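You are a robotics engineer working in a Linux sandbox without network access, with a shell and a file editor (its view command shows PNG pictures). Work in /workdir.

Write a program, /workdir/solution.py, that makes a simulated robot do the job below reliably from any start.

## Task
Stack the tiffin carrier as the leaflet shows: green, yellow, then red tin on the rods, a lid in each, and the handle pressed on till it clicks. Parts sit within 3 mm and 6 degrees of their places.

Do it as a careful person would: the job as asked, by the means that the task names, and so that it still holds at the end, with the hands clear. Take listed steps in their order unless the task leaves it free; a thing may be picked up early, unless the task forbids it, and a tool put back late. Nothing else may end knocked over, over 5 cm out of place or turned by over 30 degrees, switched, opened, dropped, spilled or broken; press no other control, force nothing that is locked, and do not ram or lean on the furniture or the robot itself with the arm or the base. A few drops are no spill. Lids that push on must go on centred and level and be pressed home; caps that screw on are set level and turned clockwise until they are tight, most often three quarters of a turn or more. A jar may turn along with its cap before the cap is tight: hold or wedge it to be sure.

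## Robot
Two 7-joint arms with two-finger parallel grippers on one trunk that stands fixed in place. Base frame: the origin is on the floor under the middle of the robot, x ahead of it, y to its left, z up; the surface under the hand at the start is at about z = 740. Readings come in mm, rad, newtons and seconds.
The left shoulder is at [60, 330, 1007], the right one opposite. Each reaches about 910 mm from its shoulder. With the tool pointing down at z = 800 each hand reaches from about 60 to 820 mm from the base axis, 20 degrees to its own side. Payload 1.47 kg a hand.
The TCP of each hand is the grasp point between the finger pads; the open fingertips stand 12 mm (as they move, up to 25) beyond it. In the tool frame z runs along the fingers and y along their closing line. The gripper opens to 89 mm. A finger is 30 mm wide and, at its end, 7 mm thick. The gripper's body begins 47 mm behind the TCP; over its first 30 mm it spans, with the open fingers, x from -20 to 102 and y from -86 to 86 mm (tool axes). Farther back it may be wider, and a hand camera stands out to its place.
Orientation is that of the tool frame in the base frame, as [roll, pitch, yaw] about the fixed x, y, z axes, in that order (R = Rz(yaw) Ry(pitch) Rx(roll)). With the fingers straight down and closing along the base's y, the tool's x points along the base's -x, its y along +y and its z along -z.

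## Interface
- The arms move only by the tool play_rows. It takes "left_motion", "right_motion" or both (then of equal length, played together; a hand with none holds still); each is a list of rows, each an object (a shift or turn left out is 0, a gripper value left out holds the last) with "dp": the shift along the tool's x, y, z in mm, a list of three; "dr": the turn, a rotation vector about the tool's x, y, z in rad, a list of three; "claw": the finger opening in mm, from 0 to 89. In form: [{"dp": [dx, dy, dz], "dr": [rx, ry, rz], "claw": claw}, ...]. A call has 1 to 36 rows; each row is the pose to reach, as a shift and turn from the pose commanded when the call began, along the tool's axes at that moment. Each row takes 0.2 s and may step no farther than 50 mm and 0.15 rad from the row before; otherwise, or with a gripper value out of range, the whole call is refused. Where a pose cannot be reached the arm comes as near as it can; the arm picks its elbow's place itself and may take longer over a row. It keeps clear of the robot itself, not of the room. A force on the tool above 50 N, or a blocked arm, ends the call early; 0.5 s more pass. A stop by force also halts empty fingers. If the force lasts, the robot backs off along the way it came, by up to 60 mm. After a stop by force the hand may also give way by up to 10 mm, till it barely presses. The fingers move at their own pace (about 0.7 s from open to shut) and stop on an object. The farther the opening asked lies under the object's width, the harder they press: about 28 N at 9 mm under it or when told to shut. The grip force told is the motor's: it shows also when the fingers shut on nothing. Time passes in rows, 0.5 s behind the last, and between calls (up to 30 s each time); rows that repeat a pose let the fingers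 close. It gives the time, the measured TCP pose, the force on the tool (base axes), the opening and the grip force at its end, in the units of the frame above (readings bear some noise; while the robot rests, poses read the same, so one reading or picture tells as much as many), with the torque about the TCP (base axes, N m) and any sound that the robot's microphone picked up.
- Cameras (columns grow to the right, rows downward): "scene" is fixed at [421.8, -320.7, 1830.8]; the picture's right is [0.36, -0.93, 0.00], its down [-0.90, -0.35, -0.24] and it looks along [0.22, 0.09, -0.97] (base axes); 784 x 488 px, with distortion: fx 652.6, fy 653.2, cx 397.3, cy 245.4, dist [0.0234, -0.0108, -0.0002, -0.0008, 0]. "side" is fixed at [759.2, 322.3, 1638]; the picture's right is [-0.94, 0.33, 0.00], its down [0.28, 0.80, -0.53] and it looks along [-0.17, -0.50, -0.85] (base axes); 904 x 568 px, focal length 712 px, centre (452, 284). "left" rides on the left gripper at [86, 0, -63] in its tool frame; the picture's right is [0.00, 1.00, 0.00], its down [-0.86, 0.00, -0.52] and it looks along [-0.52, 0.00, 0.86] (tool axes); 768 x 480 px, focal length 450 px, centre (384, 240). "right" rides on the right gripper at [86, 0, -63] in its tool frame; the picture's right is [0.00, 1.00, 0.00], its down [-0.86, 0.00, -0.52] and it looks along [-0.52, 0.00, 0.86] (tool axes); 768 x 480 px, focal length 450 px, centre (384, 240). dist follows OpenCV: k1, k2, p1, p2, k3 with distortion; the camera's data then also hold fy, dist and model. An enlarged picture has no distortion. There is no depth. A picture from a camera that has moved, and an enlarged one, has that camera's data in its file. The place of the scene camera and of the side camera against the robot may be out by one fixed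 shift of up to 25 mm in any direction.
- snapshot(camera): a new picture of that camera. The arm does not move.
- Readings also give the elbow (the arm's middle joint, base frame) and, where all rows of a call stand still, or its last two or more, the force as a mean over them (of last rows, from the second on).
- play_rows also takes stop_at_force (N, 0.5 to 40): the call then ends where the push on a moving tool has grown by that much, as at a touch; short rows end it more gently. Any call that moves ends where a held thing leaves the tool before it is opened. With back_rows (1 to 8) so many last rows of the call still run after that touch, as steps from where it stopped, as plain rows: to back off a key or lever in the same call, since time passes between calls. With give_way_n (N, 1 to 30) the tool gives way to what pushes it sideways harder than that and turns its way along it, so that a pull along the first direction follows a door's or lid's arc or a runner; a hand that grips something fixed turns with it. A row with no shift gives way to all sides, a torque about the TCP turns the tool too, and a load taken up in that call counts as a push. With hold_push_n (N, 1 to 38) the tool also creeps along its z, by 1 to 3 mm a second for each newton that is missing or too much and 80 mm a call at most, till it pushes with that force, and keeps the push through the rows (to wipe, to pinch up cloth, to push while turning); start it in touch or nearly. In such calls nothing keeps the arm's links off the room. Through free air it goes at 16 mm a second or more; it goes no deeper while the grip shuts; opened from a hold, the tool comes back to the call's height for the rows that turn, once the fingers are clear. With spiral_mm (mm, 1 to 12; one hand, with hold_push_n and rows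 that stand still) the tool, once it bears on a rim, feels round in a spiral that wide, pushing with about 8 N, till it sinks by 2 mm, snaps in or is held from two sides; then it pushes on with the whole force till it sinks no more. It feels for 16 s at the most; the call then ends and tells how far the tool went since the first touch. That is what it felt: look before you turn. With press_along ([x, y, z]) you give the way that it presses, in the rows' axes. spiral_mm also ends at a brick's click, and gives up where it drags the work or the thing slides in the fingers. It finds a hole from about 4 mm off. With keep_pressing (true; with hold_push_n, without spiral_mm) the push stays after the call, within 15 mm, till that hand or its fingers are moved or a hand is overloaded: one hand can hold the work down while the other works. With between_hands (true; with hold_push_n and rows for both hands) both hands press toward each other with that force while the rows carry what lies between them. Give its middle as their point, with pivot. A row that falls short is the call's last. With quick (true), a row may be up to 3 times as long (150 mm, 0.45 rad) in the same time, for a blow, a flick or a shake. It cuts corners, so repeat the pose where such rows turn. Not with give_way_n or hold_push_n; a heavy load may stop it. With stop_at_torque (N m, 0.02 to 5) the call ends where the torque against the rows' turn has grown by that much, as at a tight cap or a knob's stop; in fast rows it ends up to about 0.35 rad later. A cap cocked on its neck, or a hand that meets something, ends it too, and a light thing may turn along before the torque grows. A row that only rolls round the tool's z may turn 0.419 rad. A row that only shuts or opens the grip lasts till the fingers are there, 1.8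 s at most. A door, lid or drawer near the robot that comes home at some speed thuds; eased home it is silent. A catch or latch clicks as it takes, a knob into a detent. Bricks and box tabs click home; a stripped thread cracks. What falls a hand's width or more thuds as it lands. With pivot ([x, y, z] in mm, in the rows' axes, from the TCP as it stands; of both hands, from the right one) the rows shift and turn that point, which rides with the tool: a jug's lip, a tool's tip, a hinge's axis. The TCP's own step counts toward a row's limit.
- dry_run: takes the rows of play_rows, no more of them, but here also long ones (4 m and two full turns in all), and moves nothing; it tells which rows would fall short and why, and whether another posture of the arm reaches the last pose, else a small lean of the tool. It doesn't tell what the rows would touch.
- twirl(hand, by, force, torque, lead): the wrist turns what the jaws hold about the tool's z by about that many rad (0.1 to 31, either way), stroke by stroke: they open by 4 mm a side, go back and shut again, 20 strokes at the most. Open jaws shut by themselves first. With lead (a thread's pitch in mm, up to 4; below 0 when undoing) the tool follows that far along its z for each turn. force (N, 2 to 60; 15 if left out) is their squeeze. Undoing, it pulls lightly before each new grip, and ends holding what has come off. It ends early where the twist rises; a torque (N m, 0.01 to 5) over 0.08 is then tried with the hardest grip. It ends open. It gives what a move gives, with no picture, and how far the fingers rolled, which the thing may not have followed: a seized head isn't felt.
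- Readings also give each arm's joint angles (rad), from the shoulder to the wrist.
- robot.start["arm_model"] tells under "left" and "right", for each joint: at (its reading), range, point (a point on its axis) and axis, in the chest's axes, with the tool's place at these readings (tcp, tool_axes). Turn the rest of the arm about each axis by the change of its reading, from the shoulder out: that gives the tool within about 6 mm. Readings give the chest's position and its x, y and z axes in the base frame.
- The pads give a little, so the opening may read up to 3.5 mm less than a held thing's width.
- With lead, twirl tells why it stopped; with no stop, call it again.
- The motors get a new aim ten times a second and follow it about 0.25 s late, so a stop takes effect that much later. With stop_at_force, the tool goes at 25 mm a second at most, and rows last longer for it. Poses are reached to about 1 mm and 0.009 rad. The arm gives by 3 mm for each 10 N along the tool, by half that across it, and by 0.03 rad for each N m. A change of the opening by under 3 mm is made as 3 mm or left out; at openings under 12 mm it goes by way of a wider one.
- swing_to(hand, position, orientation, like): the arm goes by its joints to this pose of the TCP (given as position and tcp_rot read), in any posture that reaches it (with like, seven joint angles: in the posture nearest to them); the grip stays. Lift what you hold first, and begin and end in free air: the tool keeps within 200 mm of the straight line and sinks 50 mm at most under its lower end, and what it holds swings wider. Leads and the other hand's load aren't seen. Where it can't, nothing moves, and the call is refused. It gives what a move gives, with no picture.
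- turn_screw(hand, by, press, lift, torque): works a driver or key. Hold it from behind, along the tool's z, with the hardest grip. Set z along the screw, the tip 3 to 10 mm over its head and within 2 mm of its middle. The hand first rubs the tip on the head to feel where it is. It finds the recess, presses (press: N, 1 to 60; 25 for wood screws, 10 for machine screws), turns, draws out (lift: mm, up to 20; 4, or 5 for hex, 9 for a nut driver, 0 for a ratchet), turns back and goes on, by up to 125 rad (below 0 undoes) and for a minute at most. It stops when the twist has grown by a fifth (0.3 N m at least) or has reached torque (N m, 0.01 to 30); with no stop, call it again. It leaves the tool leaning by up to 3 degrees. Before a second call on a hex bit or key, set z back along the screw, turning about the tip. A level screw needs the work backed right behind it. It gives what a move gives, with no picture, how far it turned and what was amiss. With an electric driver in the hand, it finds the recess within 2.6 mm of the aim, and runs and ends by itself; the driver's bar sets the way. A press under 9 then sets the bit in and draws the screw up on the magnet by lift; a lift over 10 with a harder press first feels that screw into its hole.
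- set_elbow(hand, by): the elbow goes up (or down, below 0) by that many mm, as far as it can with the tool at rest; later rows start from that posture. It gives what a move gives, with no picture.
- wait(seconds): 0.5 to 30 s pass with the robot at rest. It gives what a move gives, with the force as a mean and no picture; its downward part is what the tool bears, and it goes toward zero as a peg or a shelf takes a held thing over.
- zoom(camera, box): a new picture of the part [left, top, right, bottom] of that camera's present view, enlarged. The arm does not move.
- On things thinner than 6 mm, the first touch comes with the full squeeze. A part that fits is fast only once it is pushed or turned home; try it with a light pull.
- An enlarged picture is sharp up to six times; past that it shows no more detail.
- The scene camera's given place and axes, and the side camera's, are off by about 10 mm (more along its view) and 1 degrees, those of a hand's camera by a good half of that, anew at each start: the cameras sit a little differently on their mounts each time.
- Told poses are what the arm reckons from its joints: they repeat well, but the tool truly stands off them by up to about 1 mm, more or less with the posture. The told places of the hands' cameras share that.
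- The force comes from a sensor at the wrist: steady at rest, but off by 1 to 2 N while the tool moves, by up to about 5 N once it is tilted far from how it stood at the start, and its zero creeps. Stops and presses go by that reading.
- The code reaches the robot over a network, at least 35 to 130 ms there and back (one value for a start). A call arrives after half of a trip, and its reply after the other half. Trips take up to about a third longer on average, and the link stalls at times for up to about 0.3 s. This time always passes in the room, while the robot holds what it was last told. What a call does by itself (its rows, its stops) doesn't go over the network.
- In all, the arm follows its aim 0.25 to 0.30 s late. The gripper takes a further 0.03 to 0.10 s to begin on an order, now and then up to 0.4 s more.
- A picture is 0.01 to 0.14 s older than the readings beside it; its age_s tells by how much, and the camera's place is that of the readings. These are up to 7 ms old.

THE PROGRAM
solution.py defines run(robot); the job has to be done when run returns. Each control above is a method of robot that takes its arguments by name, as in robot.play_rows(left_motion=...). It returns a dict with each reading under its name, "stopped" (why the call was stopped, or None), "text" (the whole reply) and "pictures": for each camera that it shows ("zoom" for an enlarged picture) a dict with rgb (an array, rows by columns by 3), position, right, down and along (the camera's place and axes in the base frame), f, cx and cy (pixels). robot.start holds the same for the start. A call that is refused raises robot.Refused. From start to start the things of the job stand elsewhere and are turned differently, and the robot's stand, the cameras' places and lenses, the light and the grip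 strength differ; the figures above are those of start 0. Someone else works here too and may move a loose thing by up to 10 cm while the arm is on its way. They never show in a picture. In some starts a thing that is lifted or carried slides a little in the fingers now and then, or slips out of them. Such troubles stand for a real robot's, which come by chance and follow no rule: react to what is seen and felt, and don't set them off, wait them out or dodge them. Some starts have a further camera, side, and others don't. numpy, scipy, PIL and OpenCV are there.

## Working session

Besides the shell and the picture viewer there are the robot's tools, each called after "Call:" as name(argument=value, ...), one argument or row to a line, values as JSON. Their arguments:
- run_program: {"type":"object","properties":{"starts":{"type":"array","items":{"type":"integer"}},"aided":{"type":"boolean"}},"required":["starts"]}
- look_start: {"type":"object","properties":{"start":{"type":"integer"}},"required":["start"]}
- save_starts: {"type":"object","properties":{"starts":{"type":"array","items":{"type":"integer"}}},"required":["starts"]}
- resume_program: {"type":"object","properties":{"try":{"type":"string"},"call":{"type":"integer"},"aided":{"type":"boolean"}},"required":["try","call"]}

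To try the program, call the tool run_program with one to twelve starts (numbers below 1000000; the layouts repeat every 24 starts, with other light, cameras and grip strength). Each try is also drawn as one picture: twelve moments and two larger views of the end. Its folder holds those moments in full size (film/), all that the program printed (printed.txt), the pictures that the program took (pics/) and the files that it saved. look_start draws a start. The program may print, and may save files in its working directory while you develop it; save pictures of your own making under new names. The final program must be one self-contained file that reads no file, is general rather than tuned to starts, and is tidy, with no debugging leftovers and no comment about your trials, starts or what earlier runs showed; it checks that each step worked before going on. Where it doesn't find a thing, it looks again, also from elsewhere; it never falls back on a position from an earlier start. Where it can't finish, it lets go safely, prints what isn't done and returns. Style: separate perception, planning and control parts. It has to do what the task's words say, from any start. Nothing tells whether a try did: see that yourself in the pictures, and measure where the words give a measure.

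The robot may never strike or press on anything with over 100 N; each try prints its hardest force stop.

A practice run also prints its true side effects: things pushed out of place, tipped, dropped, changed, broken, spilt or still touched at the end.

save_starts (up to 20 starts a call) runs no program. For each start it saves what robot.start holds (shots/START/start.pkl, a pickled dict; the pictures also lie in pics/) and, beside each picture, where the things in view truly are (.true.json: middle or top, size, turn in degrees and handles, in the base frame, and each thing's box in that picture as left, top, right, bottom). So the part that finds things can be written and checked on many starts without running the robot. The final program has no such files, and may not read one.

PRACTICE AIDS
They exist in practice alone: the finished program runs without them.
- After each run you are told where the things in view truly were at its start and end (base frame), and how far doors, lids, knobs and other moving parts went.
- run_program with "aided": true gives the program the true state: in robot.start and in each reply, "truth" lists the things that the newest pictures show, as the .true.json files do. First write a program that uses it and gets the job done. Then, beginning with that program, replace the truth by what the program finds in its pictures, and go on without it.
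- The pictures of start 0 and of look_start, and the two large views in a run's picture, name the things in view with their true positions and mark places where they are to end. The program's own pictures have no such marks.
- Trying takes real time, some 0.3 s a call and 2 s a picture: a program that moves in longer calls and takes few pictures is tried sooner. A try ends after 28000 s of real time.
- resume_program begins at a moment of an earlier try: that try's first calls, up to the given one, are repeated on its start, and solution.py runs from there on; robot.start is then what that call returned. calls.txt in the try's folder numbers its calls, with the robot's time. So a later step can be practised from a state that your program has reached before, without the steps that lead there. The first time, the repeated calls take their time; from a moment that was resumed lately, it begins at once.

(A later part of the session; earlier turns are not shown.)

```bash
cd /workdir && cat src/2_perception.py
```

```text
# ======================================================================================= perception

GOOD_MATCH, SURE_MATCH, LAYERS = 0.6, 0.68, 8
HUES = {"green": -155 * DEGREE, "yellow": -65 * DEGREE, "red": 0.0}
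MAP_CORNER, MAP_SIZE, MAP_STEP = np.array([180.0, -850.0]), (600, 960), 1.5


@dataclass
class Part:
    """A shape at a pose; match is the share of its edges that the last picture bore out."""

    name: str
    shape: Shape
    pose: np.ndarray
    match: float = 0.0

    @property
    def kind(self):
        return self.name.split()[-1]

    @property
    def points(self):
        return apply(self.pose, self.shape.points)

    @property
    def middle(self):
        return self.points.mean(0)

    @property
    def upright(self):
        return self.pose[2, 2] > 0.7

    def at(self, pose, match=0.0):
        return Part(self.name, self.shape, pose, match)

    def hides(self, points, eye):
        own = inverse(self.pose)
        return self.shape.hides(apply(own, points), apply(own, eye))


class View:
    """A picture of a hand camera. The mount is the camera's true pose in its told frame."""

    def __init__(self, picture, mount, tool, gap):
        axes = np.array([picture["right"], picture["down"], picture["along"]]).T
        self.told = make_pose(picture["position"], Rotation.from_matrix(axes).as_matrix())
        self.camera = self.told @ mount
        self.eye = self.camera[:3, 3]
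        self.focal, self.centre = picture["f"], np.array([picture["cx"], picture["cy"]]) - 0.5
        self.masks = [Part("fingers", fingers_shape(gap, margin=2), tool)]
        self.rgb = picture["rgb"].astype(np.float32)
        self.rgb *= 120 / max(np.median(self.rgb), 1)
        red, green, blue = cv2.split(self.rgb)
        self.channels = cv2.merge([
            cv2.GaussianBlur(0.3 * red + 0.59 * green + 0.11 * blue, (0, 0), 0.7),
            cv2.GaussianBlur(1.2 * (red - green), (0, 0), 1.0),
            cv2.GaussianBlur((red + green) / 2 - blue, (0, 0), 1.0)])
        self.slopes, self.edge_maps = slopes_of(self.channels), {}

    def project(self, points):
        seen = apply(inverse(self.camera), points)
        return seen[:, :2] / np.maximum(seen[:, 2:], 1) * self.focal + self.centre

    def shows(self, points, others=()):
        """Which points are in the picture, and behind neither the fingers nor the other parts."""
        pixels = self.project(points)
        shown = np.all((pixels > 3) & (pixels < np.array(self.rgb.shape[1::-1]) - 4), axis=1)
        for other in (*self.masks, *others):
            shown &= ~other.hides(points, self.eye)
        return shown

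    def colours(self, points):
        columns, rows = np.round(self.project(points)).astype(int).T
        return self.rgb[rows, columns]

    def from_above(self, image, height):
        """The image as it falls on the level plane at this height; columns run along x."""
        lens = np.array([[self.focal, 0, self.centre[0]], [0, self.focal, self.centre[1]], Z])
        plane = np.c_[X * MAP_STEP, Y * MAP_STEP, np.r_[MAP_CORNER, height] - self.eye]
        return cv2.warpPerspective(image, lens @ self.camera[:3, :3].T @ plane, MAP_SIZE,
                                   flags=cv2.INTER_LINEAR | cv2.WARP_INVERSE_MAP,
                                   borderMode=cv2.BORDER_REPLICATE)

    def edge_map(self, spread):
        """How near each pixel is to an edge, within spread px, in one layer for each direction."""
        if spread not in self.edge_maps:
            grain = grain_of(self.slopes)
            grain *= cv2.Canny(*((16 * slope).astype(np.int16) for slope in self.slopes), 20, 20) > 0
            layers = [np.clip(3 * (grain * np.exp(-2j * np.pi * layer / LAYERS)).real
                              - 1.8 * abs(grain), 0, 1) for layer in range(LAYERS)]
            layers = cv2.GaussianBlur(np.dstack(layers).astype(np.float32), (0, 0), spread)
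            self.edge_maps[spread] = np.minimum(2.5 * spread * layers, 1)
        return self.edge_maps[spread]

    def normals(self, points, directions):
        return unit(self.project(points + 0.1 * directions) - self.project(points))[:, ::-1] * [1, -1]

    def nearest_edges(self, points, directions, spread):
        """Looks across each edge sample for a like edge in the picture, within about spread px.

        Gives each sample's normal in the picture, how far along it the edge is, and a weight.
        """
        pixels, normals = self.project(points), self.normals(points, directions)
        step = max(0.5, spread / 8)
        offsets = steps_within(2.5 * spread + 1, step)
        grid = (pixels[:, None] + offsets[:, None] * normals[:, None]).astype(np.float32)
        right, down = (cv2.remap(slope, grid, None, cv2.INTER_CUBIC) for slope in self.slopes)
        across = length(right * normals[:, None, :1] + down * normals[:, None, 1:])
        along = length(right * normals[:, None, 1:] - down * normals[:, None, :1])[:, 1:-1]
        before, here, after = across[:, :-2], across[:, 1:-1], across[:, 2:]
        peak = (here > before) & (here >= after) & (here > 1.5 * along)
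        bend = np.minimum(before - 2 * here + after, -1e-6)
        where = offsets[1:-1] + step * np.where(peak, 0.5 * (before - after) / bend, 0)
        votes = peak * here ** 2 / (here ** 2 + 16) * np.exp(-0.5 * (where / spread) ** 2)
        total = votes.sum(1)
        return normals, (votes * where).sum(1) / (total + 1e-9), 1.3 * total / (total + 0.3)


def slopes_of(image):
    return [cv2.Scharr(image, -1, dx, 1 - dx, scale=1 / 32) for dx in (1, 0)]


def grain_of(slopes):
    """Edges as complex numbers: twice the normal's angle, and a strength from 0 to 1."""
    grain = ((slopes[0] + 1j * slopes[1]) ** 2).sum(2)
    return grain / (abs(grain) + 20)


def visible_edges(view, part, others):
    """Points, directions and weights of the part's edge samples that the view shows."""
    edges = part.shape.edges_seen_from(apply(inverse(part.pose), view.eye))
    edges = edges[view.shows(apply(part.pose, edges[:, :3]), others)]
    return apply(part.pose, edges[:, :3]), edges[:, 3:6] @ part.pose[:3, :3].T, edges[:, 6]


def doubt(sideways, height, tilt, yaw):
    """How far off a pose may be, from mm and degrees, for each figure of a step."""
    return np.array([sideways, sideways, height, tilt * DEGREE, tilt * DEGREE, yaw * DEGREE])


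def steps_within(limit, step):
    return step * np.arange(-int(limit / step), int(limit / step) + 1)


def search(view, part, leeway, others=()):
    """The best of all distances, yaws and sideways shifts within twice the leeway."""
    points, directions, weights = visible_edges(view, part, others)
    if not len(points):
        return part
    ray = points.mean(0) - view.eye
    scale = view.focal / (ray @ view.camera[:3, 2])
    spread = int(np.clip(round(0.8 * scale), 2, 4))
    edge_map, reach = view.edge_map(spread), steps_within(2 * leeway[0] * scale, spread)
    shifts = np.array(list(itertools.product(reach, reach)))
    angle_step, best = spread / scale / RADIUS, (-np.inf, None)
    for depth, yaw in itertools.product(steps_within(2 * leeway[2], angle_step * length(ray)),
                                        steps_within(2 * leeway[5], angle_step)):
        pose = nudged(part.pose, np.r_[unit(ray) * depth, Z * yaw])
        change = pose @ inverse(part.pose)
        moved = apply(change, points)
        layer = np.round(bearing(view.normals(moved, directions @ change[:3, :3].T).T)
                         * LAYERS / np.pi).astype(int) % LAYERS
        columns, rows = (np.round(view.project(moved)).astype(int) + shifts[:, None]).T
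        index = np.ravel_multi_index((rows, columns, layer[:, None]), edge_map.shape, mode="clip")
        scores = weights @ edge_map.take(index) / weights.sum()
        if scores.max() > best[0]:
            best = scores.max(), shifted(pose, view.camera[:3, :2] @ shifts[scores.argmax()] / scale)
    return part.at(best[1])


def fit(view, part, leeway, others=(), pivot=None):
    """The part moved till its edges lie on the picture's.

    It keeps within about the leeway, which counts along and about the axes of the pivot.
    """
    found = search(view, part, leeway if pivot is None else doubt(3, 3, 0, 1.5), others)
    pivot = make_pose(part.pose[:3, 3]) if pivot is None else pivot
    lever, stiffness = inverse(pivot) @ part.pose, (1.5 / leeway) ** 2
    step = difference(inverse(pivot) @ found.pose @ inverse(lever), np.eye(4))
    for spread in (1.4, 1.2, 1.0, 0.8, 0.6, 0.5, 0.4, 0.35, 0.35):
        points, directions, weights = visible_edges(view, found, others)
        if weights.sum() < 25:
            return part.at(part.pose)
        seen = apply(inverse(view.camera), points)
        scale = view.focal / seen[:, 2:]
        normals, offsets, trust = view.nearest_edges(points, directions,
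                                                     max(spread * np.median(scale), 0.8))
        pull = np.c_[normals, -(normals * seen[:, :2]).sum(1) / seen[:, 2]] * scale
        pull = pull @ view.camera[:3, :3].T @ pivot[:3, :3]
        rates = np.c_[pull, np.cross(apply(inverse(pivot), points) - step[:3], pull)]
        weighted = rates.T * weights * trust
        step += np.linalg.solve(weighted @ rates + np.diag(stiffness),
                                weighted @ offsets - stiffness * step)
        found = part.at(pivot @ nudged(np.eye(4), step) @ lever,
                        (trust * weights ** 2).sum() / ((weights ** 2).sum() + 5))
    return found


def measure_mount(view, tool, gap):
    """The camera's mount as the fingers in its picture show it, or None if they don't."""
    view.masks, fingers = [], Part("fingers", finger_edges(gap), tool)
    for sideways, angle in ((8, 0.01), (8, 0.01), (3, 0.4), (1, 0.4)):
        fingers = fit(view, fingers, doubt(sideways, 2 * sideways, angle, angle))
    if fingers.match < 0.8:
        return None
    return inverse(view.told) @ tool @ inverse(fingers.pose) @ view.camera


def peaks(response, least, most):
    """Rows and columns of the highest local maxima of a map."""
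    rows, columns = np.nonzero((response == maximum_filter(response, 21)) & (response > least))
    return sorted(zip(rows, columns), key=lambda peak: -response[peak])[:most]


def map_point(row, column, height):
    return np.r_[MAP_CORNER + MAP_STEP * np.array([column, row]), height]


def kernel_grid(radius):
    """The map's points around its origin, as complex numbers."""
    steps = steps_within(radius, MAP_STEP)
    return steps + 1j * steps[:, None]


def round_guesses(view, kind, floor):
    """Where level circles show that could be the top edges of a tin, a lid or the frame's base."""
    radii, height = {"tin": ([51], TIN_HEIGHT), "lid": ([46, 52], LID_HEIGHT),
                     "frame": ([BASE_RADIUS], BASE_HEIGHT)}[kind]
    grain = grain_of(slopes_of(view.from_above(view.channels, floor + height)))
    grid = kernel_grid(max(radii) + 6)
    band = sum(np.exp(-0.5 * ((abs(grid) - radius) / 2) ** 2) for radius in radii)
    kernel = band / band.sum() * np.exp(2j * np.angle(grid))
    response = cv2.filter2D(grain.real, -1, kernel.real) + cv2.filter2D(grain.imag, -1, kernel.imag)
    guesses = [Part(kind, SHAPES[kind], make_pose(map_point(*peak, floor)))
               for peak in peaks(response, 0.18, 7)]
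    guesses = [search(view, guess, doubt(4, 7, 0, 0)) for guess in guesses
               if view.shows(guess.points).mean() > 0.4]
    return [search(view, guess, doubt(1, 0, 0, 0 if kind == "lid" else 45)) for guess in guesses]


def handle_guesses(view, floor):
    """Handles, upright and lying on either side, wherever a dark bar like the grip shows."""
    warmth = view.from_above(2 * view.rgb[:, :, 0] - view.rgb[:, :, 2], floor + GRIP_HEIGHT / 2)
    warmth = np.log(np.clip(warmth, 60, 140))
    yaws, responses = np.arange(0, 180, 10) * DEGREE, []
    for yaw in yaws:
        grid = kernel_grid(46) * np.exp(-1j * yaw)
        bar = (abs(grid.real) < 30) & (abs(grid.imag) < GRIP_RADIUS)
        around = (abs(grid.real) < 42) & (abs(grid.imag) < 2 * GRIP_RADIUS) & ~bar
        responses.append(cv2.filter2D(warmth, -1, around / around.sum() - bar / bar.sum()))
    responses, guesses = np.array(responses), []
    for row, column in peaks(responses.max(0), 0.2, 12):
        spot = map_point(row, column, floor + GRIP_HEIGHT / 2)
        if not view.shows(spot[None])[0]:
            continue
        ray, yaw = spot - view.eye, yaws[responses[:, row, column].argmax()]
        for roll, height in ((0, GRIP_HEIGHT), (LYING_ROLL, GRIP_RADIUS), (-LYING_ROLL, GRIP_RADIUS)):
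            grip = view.eye + ray * (floor + height - view.eye[2]) / ray[2]
            pose = make_pose(grip, turn(Z * yaw) @ turn(X * roll)) @ make_pose(-Z * GRIP_HEIGHT)
            guesses.append(Part("handle", SHAPES["handle"], pose))
    return guesses[:9]


def guesses_of(view, kind, floor):
    return handle_guesses(view, floor) if kind == "handle" else round_guesses(view, kind, floor)


def name_of(view, part):
    """The part's kind and, of a tin, the colour of its rim, with its bare floor taken for grey."""
    if part.kind != "tin":
        return part.kind

    def tints(height, *radii):
        points = np.vstack([ring(Z * height, radius, 0, 60)[:, :3] for radius in radii])
        points = apply(part.pose, points)
        colours = np.log(view.colours(points[view.shows(points, [part])]) + 10)
        return colours[:, ::2] - colours[:, 1:2] if len(colours) else np.zeros((1, 2))

    rim = tints(TIN_HEIGHT, 50.7, 51.1) - np.median(tints(3, 10, 30, 45), axis=0)
    hue = bearing(rim[length(rim) >= np.median(length(rim))].mean(0))
    return min(HUES, key=lambda colour: abs(wrap(hue - HUES[colour]))) + " tin"


def find_parts(view):
    """The parts that rest flat on the table."""
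    fits = [fit(view, guess, doubt(4, 7, 1.5, 4) if kind == "handle" else doubt(2, 4, 1.5, 1))
            for kind in SHAPES for guess in guesses_of(view, kind, TABLE)]
    parts = []
    for part in sorted(fits, key=lambda part: -part.match):
        if (part.match > GOOD_MATCH and view.shows(part.points).mean() > 0.6
                and all(apart(part.pose, other.pose) > 50 for other in parts)):
            parts.append(Part(name_of(view, part), part.shape, part.pose, part.match))
    return parts


def find_askew(view, name, floors, known):
    """A part of this name that lies at a tilt on one of these floors and isn't known, or None."""
    kind = name.split()[-1]
    leeway = doubt(3, 7, 5, 0.1 if kind == "lid" else 4)

    def best_new(guesses):
        fits = [fit(view, guess, leeway) for guess in guesses]
        return [part for part in sorted(fits, key=lambda part: -part.match)
                if all(length(part.middle - old.middle) > 25 for old in known if old.kind == kind)]

    level = best_new(guess for floor in floors for guess in guesses_of(view, kind, floor))[:3]
    tilts = [0 * Z] + [tilt * DEGREE * heading(way * DEGREE)
                       for tilt in (12, 26) for way in range(0, 360, 45)]
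    for part in best_new(part.at(turned_about(part.pose, part.middle, tilt))
                         for part in level for tilt in tilts):
        if part.match > SURE_MATCH and name_of(view, part) == name:
            return Part(name, part.shape, part.pose, part.match)
    return None


class Scene:
    """What is known of the table: the loose parts, the stack, and what is stacked on it."""

    def __init__(self):
        self.loose, self.stack, self.stacked, self.handled = [], None, [], False

    @property
    def steps(self):
        return len(self.stacked)

    def next_place(self):
        """Where the next part is to sit, in the frame's axes: on the rods or, a lid, in its tin."""
        step = STEPS[self.steps]
        centre = self.stacked[-1].pose[:2, 3] if step.name == "lid" else (0, 0)
        return make_pose((*centre, step.seat))

    def named(self, name):
        return [part for part in self.loose if part.name == name]

    def others(self, part=None):
        return [other for other in (*self.loose, self.stack) if other and other is not part]

    def forget(self, part):
        self.loose, self.handled = [other for other in self.loose if other is not part], True

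    def lacks(self, name):
        return len(self.named(name)) < [step.name for step in STEPS[self.steps:]].count(name)

    def complete(self):
        return self.stack and not any(self.lacks(step.name) for step in STEPS)

    def in_stack(self, part):
        top = STEPS[self.steps - 1].seat + 8 if self.steps else -np.inf
        return self.stack and apart(part.pose, self.stack.pose) < 50 and part.pose[2, 3] < TABLE + top

    def note_parts(self, view):
        """Takes in the parts that the view shows, and drops those that it shows to be gone."""
        found = [part for part in find_parts(view) if not self.in_stack(part)]
        frames = [part for part in found if part.kind == "frame"]
        if frames and not self.stack:
            self.stack = frames[0]
        found = [part for part in found if part.kind != "frame"]
        self.loose = found + [old for old in self.loose
                              if all(apart(old.pose, new.pose) > 50 for new in found)
                              and view.shows(old.points, self.others(old)).mean() < 0.9]
        return found + self.note_fallen(view)

    def note_fallen(self, view):
        """Takes in the next part if it has gone missing and shows on the stack or on other parts."""
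        step = STEPS[min(self.steps, len(STEPS) - 1)]
        if not (self.handled and self.lacks(step.name)):
            return []
        floors = TABLE + np.array([8, 40, step.entry if step.name == "lid" else step.seat])
        known = self.loose + [part.at(self.stack.pose @ part.pose) for part in self.stacked]
        fallen = list(filter(None, [find_askew(view, step.name, floors, known)]))
        self.loose += fallen
        return fallen

    def note_stack(self, view):
        """Measures the stack, and counts the next step if it shows as done. Tells if it was seen."""
        before = self.stacked[:-1] + [top.at(make_pose(Z * top.pose[2, 3])) for top in self.stacked[-1:]]
        after = self.stacked + [Part(step.name, SHAPES[step.name.split()[-1]], self.next_place())
                                for step in STEPS[self.steps:self.steps + 1]]
        if self.confirm(view, on_table(self.stack.pose), after):
            return True
        self.note_fallen(view)
        if any(apart(part.pose, self.stack.pose) < 2 * RADIUS for part in self.loose):
            seen = fit(view, self.stack, doubt(8, 1, 0.4, 4), self.loose)
            self.stack = seen if seen.match > GOOD_MATCH else self.stack
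            return True
        return any(self.confirm(view, pose, stacked)
                   for pose in stack_guesses(view, self.stack.pose, (after, before))
                   for stacked in (after, before))

    def confirm(self, view, pose, stacked):
        """Takes in a stack of these parts near this pose, if the view shows one."""
        seen = measure_stack(view, pose, stacked)
        if seen:
            self.stack, self.stacked = seen
            self.loose = [part for part in self.loose if not self.in_stack(part)]
        return bool(seen)


def stack_of(stacked, pose):
    """The frame as one part with those stacked on it, whose poses are in the frame's axes."""
    return Part("frame", sum((part.shape.moved(part.pose) for part in stacked), SHAPES["frame"]), pose)


def on_table(pose):
    """The level pose on the table that is nearest to this one."""
    return make_pose(np.r_[pose[:2, 3], TABLE], turn(Z * bearing(pose[:3, 0])))


def stack_guesses(view, last, stackings):
    """Poses for a frame that bears one of these stackings: its last one, then the best near it."""
    yield on_table(last)
    fits = []
    for stacked in stackings:
        rounds = [(part.kind, part.pose[2, 3]) for part in stacked if part.kind != "handle"]
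        kind, height = rounds[-1] if rounds else ("frame", 0)
        for guess in round_guesses(view, kind, TABLE + height):
            for yaw in np.arange(0, 180, 30) * DEGREE:
                stack = stack_of(stacked, on_table(make_pose(guess.pose[:3, 3], turn(Z * yaw))))
                fits.append(fit(view, search(view, stack, doubt(3, 0, 0, 8)), doubt(3, 1, 0.4, 2)))
    if fits:
        yield on_table(max(fits, key=lambda part: part.match).pose)


def measure_stack(view, pose, stacked):
    """The stack near this pose and what is on it, or None unless the top part shows in its place.

    Tins have play on the rods and lids in the tins, so frame and top part are each measured alone.
    """
    whole = fit(view, stack_of(stacked, pose), doubt(3, 1, 0.4, 2))
    if whole.match < GOOD_MATCH:
        return None
    if not stacked:
        return whole, []
    frame = fit(view, stack_of([], whole.pose), doubt(0.6, 0.1, 0.05, 1), [whole])
    if frame.match < GOOD_MATCH:
        return None
    pose = frame.pose
    top, under = stacked[-1].at(pose @ stacked[-1].pose), [stack_of(stacked[:-1], pose)]
    yaw = 0.01 if top.kind == "lid" else 1
    seen = fit(view, top, doubt(2, 2, 2, yaw), under)
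    off = difference(seen.pose, top.pose)
    if seen.match < GOOD_MATCH or length(off[:2]) > 3 or abs(off[2]) > 5 or length(off[3:]) > 4 * DEGREE:
        return None
    seen = fit(view, top, doubt(2, 0.01, 0.01, yaw), under)
    stacked = [*stacked[:-1], seen.at(inverse(pose) @ seen.pose)]
    return stack_of(stacked, pose), stacked
```

```bash
cd /workdir && cat src/3a_arm.py src/3b_plan.py
```

```text
# ========================================================================================= planning

TRAVEL_HEIGHT = TABLE + ROD_HEIGHT + 50
CARRY_LEVEL, PASS_LEVEL, APPROACH = 62.0, ROD_HEIGHT + 18, 35.0
DETOUR_COST = 3.5


class Trouble(Exception):
    """A step can't be done, or didn't go as planned."""


class Arm:
    """What one arm can reach."""

    REACH, WRIST_BEHIND, WRIST_ASIDE, MOST_TWIST = 641.0, 247.0, 76.0, 125 * DEGREE
    CAMERA = np.array([86.0, 0.0, -63.0])

    def __init__(self, side):
        self.side, self.sign = side, 1 if side == "left" else -1
        self.shoulder = np.array([60.0, 330.0 * self.sign, 1007.0])
        self.ready = tool_pose((540, 330 * self.sign, 1020), 0.0)
        self.park = tool_pose((300, 370 * self.sign, 1020), 0.0)

    def outward(self, pose):
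        """The bearing from the shoulder."""
        return bearing(pose[:3, 3] - self.shoulder)

    def twist(self, tool):
        """How far the last joint is from the middle of its range, with the elbow up."""
        return wrap(yaw_and_lean(tool)[0] - self.outward(tool))

    def elbow_swing(self, tool, elbow):
        return abs((elbow - self.shoulder) @ heading(self.outward(tool) + np.pi / 2))

    def wrist(self, tool, origin):
        """The middle of the wrist's cross joint, for a forearm that comes from this origin."""
        axis = tool[:3, 2]
        behind = tool[:3, 3] - self.WRIST_BEHIND * axis
        toward = origin - behind
        return behind + self.WRIST_ASIDE * unit(toward - (toward @ axis) * axis)

    def reaches(self, tool):
        return length(self.wrist(tool, self.shoulder) - self.shoulder) < self.REACH

    def covers(self, point):
        """Whether a point is in the zone where this arm works at ease."""
        return 320 < length(point[:2] - self.shoulder[:2]) < 660 and self.sign * point[1] > -110

    def strain(self, tool):
        """A cost for working at this pose; infinite if the arm can't."""
        if not self.reaches(tool) or self.sign * tool[1, 3] < -140:
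            return np.inf
        twist = abs(self.twist(tool)) / self.MOST_TWIST
        return twist ** 2 if twist < 1 else np.inf

    def clearance(self, tool, gap, points):
        """The least distance from the points to gripper, wrist and forearm, be it low or steep."""
        links = []
        for origin in (self.shoulder, self.shoulder + 500 * Z):
            wrist = self.wrist(tool, origin)
            right = unit(np.cross(origin - wrist, tool[:3, 2]))
            links += [Tube(wrist - 55 * right, wrist + 105 * right, 52),
                      Tube(wrist + 70 * right, origin, 45)]
        return min(gripper_shape(gap).distance(apply(inverse(tool), points)),
                   Shape(links).distance(points))

    def state(self, tool, twist=None):
        """Position, yaw and lean; between two such states the wrist never winds up."""
        yaw, lean = yaw_and_lean(tool)
        middle = self.outward(tool) + (twist or 0.0)
        return np.r_[tool[:3, 3], middle + wrap(yaw - middle), lean]

    def leaning_out(self, tool, angle):
        """The tool after its fingers have been pointed away from the shoulder by this angle."""
        return nudged(tool, np.r_[0, 0, 0, angle * heading(self.outward(tool) - np.pi / 2)])

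    def within_reach(self, tool):
        """The tool at the same place, leaning out as much as it takes to get there."""
        for angle in np.arange(0, 45, 3) * DEGREE:
            if self.reaches(self.leaning_out(tool, angle)):
                return self.leaning_out(tool, angle)
        raise Trouble(f"a place is out of the {self.side} arm's reach")

    def viewpoint(self, target, height, twist=0.0, lean=0.0, slant=0.22):
        """A pose at this height from which the camera sees the target, at a slant to the fingers."""
        level = tool_pose(target, self.outward(make_pose(target)) + twist)
        for angle in np.arange(lean, 61 * DEGREE, 5 * DEGREE):
            tool = self.leaning_out(level, angle) @ make_pose(-self.CAMERA)
            sight = tool[:3, :3] @ (Z - slant * X)
            tool = shifted(tool, sight * (height - tool[2, 3]) / sight[2])
            if self.reaches(tool):
                return tool
        raise Trouble(f"a place is out of the {self.side} camera's sight")


def between(start, end, shares):
    """Tool poses at these shares of the way from one state to another."""
    states = start + (end - start) * np.array(shares)[:, None]
    return [tool_pose(state[:3], state[3], state[4:]) for state in states]


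@dataclass
class Grasp:
    """The tool's pose in a part's frame; grounded where the fingertips are to end just off a floor."""

    pose: np.ndarray
    cost: float
    grounded: bool


@dataclass
class Transfer:
    """An arm's taking a part by a grasp to a goal, which is on the stack or on the table."""

    arm: Arm
    grasp: Grasp
    goal: np.ndarray
    cost: float
    stacks: bool


@dataclass
class Hold:
    """How a kind of part is held: the fingers' gap on it and off it, and how it may shift in them.

    The leeway counts in the tool's axes, about the point of the part's axis at this height.
    """

    grasps: list
    width: float
    opening: float
    height: float
    leeway: np.ndarray


LEANS = np.array([0, 6, -6, 12, -12, 20, -20, 28, 36]) * DEGREE
HALF_TURNS = (0.0, np.pi)


def pinch(point, yaw, lean, overlap, aside=0.0):
    """The tool with the point between its pads and their lowest corner this far below it."""
    inset = (overlap - (16 - abs(aside)) * abs(np.sin(lean))) / np.cos(lean)
    return tool_pose(point, yaw, lean * heading(yaw - np.pi / 2)[:2]) @ make_pose((aside, 0, inset - 25))


def tin_grasps():
    """By the wall, about midway between the ears."""
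    offsets = np.array([0, 15, -15, 30, -30, 45, -45]) * DEGREE
    for offset, side, flip, lean in itertools.product(offsets, HALF_TURNS, HALF_TURNS, LEANS):
        rim = 49.5 * heading(offset + side + np.pi / 2) + Z * TIN_HEIGHT
        yield Grasp(pinch(rim, offset + side + flip, lean, 21), 2 * abs(offset) + 5 * abs(lean), False)


def lid_grasps():
    """By the knob."""
    for yaw, lean in itertools.product(np.arange(0, 360, 30) * DEGREE, LEANS):
        yield Grasp(pinch(Z * 9, yaw, lean, 5.5, min(40 * lean, 10)), 5 * abs(lean), True)


def handle_grasps():
    """By the grip: from its top, or from either side for when it lies."""
    rolls = np.array([0, 8, 16, 25, 35, 82, 90, 96, 104, 110]) * DEGREE
    rolls, leans = np.unique([rolls, -rolls]), np.unique([LEANS, -LEANS])
    for x, roll, flip, lean in itertools.product((0, 20, -20), rolls, HALF_TURNS, leans):
        lying = abs(roll) > 1
        grip = make_pose((x, 0, GRIP_HEIGHT), turn(X * roll))
        yield Grasp(grip @ pinch(0 * Z, flip, lean, GRIP_RADIUS - 1.5 if lying else 16),
                    5 * abs(lean) + 4 * abs(abs(roll) - lying * np.pi / 2) + abs(x) / 20, lying)


MM_AND_DEGREES = np.array([1, 1, 1, DEGREE, DEGREE, DEGREE])
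HOLDS = {"tin": Hold(list(tin_grasps()), 5.0, 22, 38, MM_AND_DEGREES * [0.7, 0.5, 4, 2, 3, 3]),
         "lid": Hold(list(lid_grasps()), 17.8, 32, 9, MM_AND_DEGREES * [3, 1, 3, 3, 3, 0.1]),
         "handle": Hold(list(handle_grasps()), 15.9, 24, 40, MM_AND_DEGREES * [3, 0.5, 3, 4, 3, 0.5])}
SPOTS = np.array([(x, y, TABLE) for x in range(380, 760, 45) for y in range(-590, 420, 45)], float)


def lies_flat(tool):
    return tool[2, 2] > -0.7


def backed_off(tool, distance):
    """The tool moved off what is between its fingers: up along their pads or, if flat, level."""
    if lies_flat(tool):
        return shifted(tool, -1.6 * distance * unit(tool[:3, 2] * (X + Y)))
    return shifted(tool, distance * unit(Z - tool[2, 1] * tool[:3, 1]))


def crowding(arm, tool, gap, obstacles):
    """A cost for the things that the hand passes closely on its way down to this pose."""
    points = np.vstack([obstacle.points for obstacle in obstacles])
    points = points[(points[:, 2] > TABLE + 60) | (length(points[:, :2] - tool[:2, 3]) < 150)]
    least, near = arm.clearance(tool, gap, points), backed_off(tool, APPROACH)
    for height in np.linspace(near[2, 3], max(near[2, 3], TRAVEL_HEIGHT), 4):
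        least = min(least, arm.clearance(arm.within_reach(at_height(near, height)), gap, points))
        if least < 2.5:
            return np.inf
    return 0.3 * max(12 - least, 0)


def overhang(tool, part):
    """How far camera or knuckles stick out behind a part at the back, where the leaflet leans."""
    bulges = apply(tool, [(108, 13, -60), (108, -13, -60), (0, 68, -35), (0, -68, -35)])
    return max((bulges[:, 0] - 0.55 * (bulges[:, 2] - TABLE)).max()
               - max(part.points[:, 0].max(), 790), 0)


def pick_options(arm, part, obstacles):
    """The grasps by which this arm can take the part, each with what it costs."""
    hold, options = HOLDS[part.kind], []
    for grasp in hold.grasps:
        tool = part.pose @ grasp.pose
        cost = grasp.cost + arm.strain(backed_off(tool, APPROACH)) if tool[2, 2] < -0.75 else np.inf
        if cost < np.inf:
            cost += crowding(arm, tool, hold.opening, obstacles) + 0.1 * overhang(tool, part)
        if cost < np.inf:
            options.append((cost, grasp))
    return options


def best_transfer(arm, part, options, goals, obstacles, stacks=False):
    """The transfer by the cheapest pair of grasp and goal, or None."""
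    height = TABLE + (PASS_LEVEL if stacks else CARRY_LEVEL)
    pairs = [(cost + arm.strain(at_height(goal, height) @ grasp.pose), grasp, goal)
             for cost, grasp in options for goal in goals if (goal @ grasp.pose)[2, 2] < -0.31]
    least, best = np.inf, None
    for cost, grasp, goal in sorted(pairs, key=lambda pair: pair[0]):
        if cost >= least:
            break
        cost += crowding(arm, goal @ grasp.pose, HOLDS[part.kind].opening, obstacles)
        if cost < least:
            least, best = cost, Transfer(arm, grasp, goal, cost, stacks)
    return best


def plan_stacking(arm, part, scene):
    """A grasp and a goal that take the part straight to its place on the stack, or None."""
    seat, obstacles = scene.stack.pose @ scene.next_place(), scene.others(part)
    yaws = np.arange(0, 360, 15) * DEGREE if part.kind == "lid" else HALF_TURNS
    goals = [seat @ make_pose(rotation=turn(Z * yaw)) for yaw in yaws]
    return best_transfer(arm, part, pick_options(arm, part, obstacles), goals, obstacles, stacks=True)


def plan_setting_down(arm, taker, part, options, scene):
    """A grasp and a goal on a free spot where the taker arm gets at the part easily, or None.

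    A lying handle is stood on the edge of its bar, so that it tips upright, where the grasp allows.
    """
    obstacles = scene.others(part)

    def awkwardness(spot):
        room = min(length(spot[:2] - other.middle[:2]) - 50 * (other is scene.stack)
                   for other in obstacles)
        stretch = max(length(spot[:2] - taker.shoulder[:2]) - 560, 0)
        return length(spot - part.middle) + 12 * max(170 - room, 0) + 3 * stretch

    spots = sorted((spot for spot in SPOTS if arm.covers(spot) and taker.covers(spot)),
                   key=awkwardness)[:25]
    for roll in [0.0] if part.upright else [22 * DEGREE, LYING_ROLL]:
        for spot in spots if options else []:
            yaws = HALF_TURNS if 0 < roll < 1 else np.arange(0, 360, 45) * DEGREE
            goals = [make_pose(spot + Z * BAR_HALF_WIDTH * np.sin(roll),
                               turn(Z * (taker.outward(make_pose(spot)) + yaw)) @ turn(X * way))
                     for yaw in yaws for way in {roll, -roll}]
            if arm is taker or not 0 < roll < 1:
                plan = best_transfer(arm, part, options, goals, obstacles)
                if plan:
                    return plan
    return None


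def plan_transfer(main, helper, part, scene):
    """The part's next move: onto the stack if that is easy, else to where it is easier to take."""
    direct = plan_stacking(main, part, scene) if part.upright else None
    if direct and direct.cost < DETOUR_COST:
        return direct
    plans = [direct] + [
        plan_setting_down(arm, main, part, pick_options(arm, part, scene.others(part)), scene)
        for arm in (main, helper)]
    if not any(plans):
        raise Trouble(f"the {part.name} can't be taken where it lies")

    def total_cost(plan):
        if plan.stacks:
            return plan.cost
        last = plan_stacking(main, part.at(on_table(plan.goal)), scene)
        detours = 1 if part.at(plan.goal).upright else 2
        return plan.cost + DETOUR_COST * detours + (last.cost if last else np.inf)

    return min(filter(None, plans), key=total_cost)


def corners(arm, start, ends, obstacles):
    """A short way from the start to one of the ends that keeps to bare table where it can."""
    ends, end_costs = zip(*ends)
    nodes = np.vstack([start, ends, [spot for spot in SPOTS if arm.covers(spot)]])[:, :2]
    legs = nodes - nodes[:, None]
    samples = nodes[:, None] + legs * np.linspace(0, 1, 12)[:, None, None, None]
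    nearness = sum(np.maximum((165 if obstacle.kind == "frame" else 130)
                              - length(samples - obstacle.middle[:2]), 0) for obstacle in obstacles)
    costs, before = dijkstra(length(legs) * (1 + nearness.mean(0) / 8) + 50, indices=0,
                             return_predecessors=True)
    way = [1 + np.argmin((costs + 15 * nearness[0, :, 0])[1:1 + len(ends)] + end_costs)]
    while way[0]:
        way.insert(0, before[way[0]])
    return nodes[way]


def plan_route(arm, part, grasp, tool, ends, obstacles):
    """Tool poses that carry the part to one of the ends, turned like this tool, as low as is safe."""
    way = corners(arm, part.pose[:3, 3], ends, obstacles)
    covered = np.r_[0, np.cumsum(length(np.diff(way, axis=0)) + 1)]
    turned = between(arm.state(part.pose @ grasp.pose), arm.state(tool), covered / covered[-1])
    points, held = np.vstack([obstacle.points for obstacle in obstacles]), inverse(grasp.pose)

    def above(corner, level):
        carried = part.at(turned[corner] @ held)
        shift = np.r_[way[corner] - carried.pose[:2, 3], TABLE + level - carried.points[:, 2].min()]
        return arm.within_reach(shifted(turned[corner], shift))

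    def clear(pose):
        return min(arm.clearance(pose, HOLDS[part.kind].opening, points),
                   part.shape.distance(apply(inverse(pose @ held), points))) > 11

    route, lifted = [], part.points[:, 2].min() - TABLE + 45
    for corner in range(len(way) - 1):
        for level in np.maximum((CARRY_LEVEL, 95, 130, PASS_LEVEL), 0 if corner else lifted):
            leg = [above(corner, level), above(corner + 1, level)]
            if all(map(clear, between(*map(arm.state, leg), np.linspace(0, 1, 20)))):
                break
        route += leg
    return route


def staging_points(arm, stack):
    """Places where a part can be raised, with a cost where it would come in across a rod's tip."""
    around = [(apply(stack.pose, 165 * heading(angle)), 450 * (abs(np.cos(angle)) > 0.4))
              for angle in np.arange(0, 360, 10) * DEGREE]
    return [(point, cost) for point, cost in around if arm.covers(point)] or around
```

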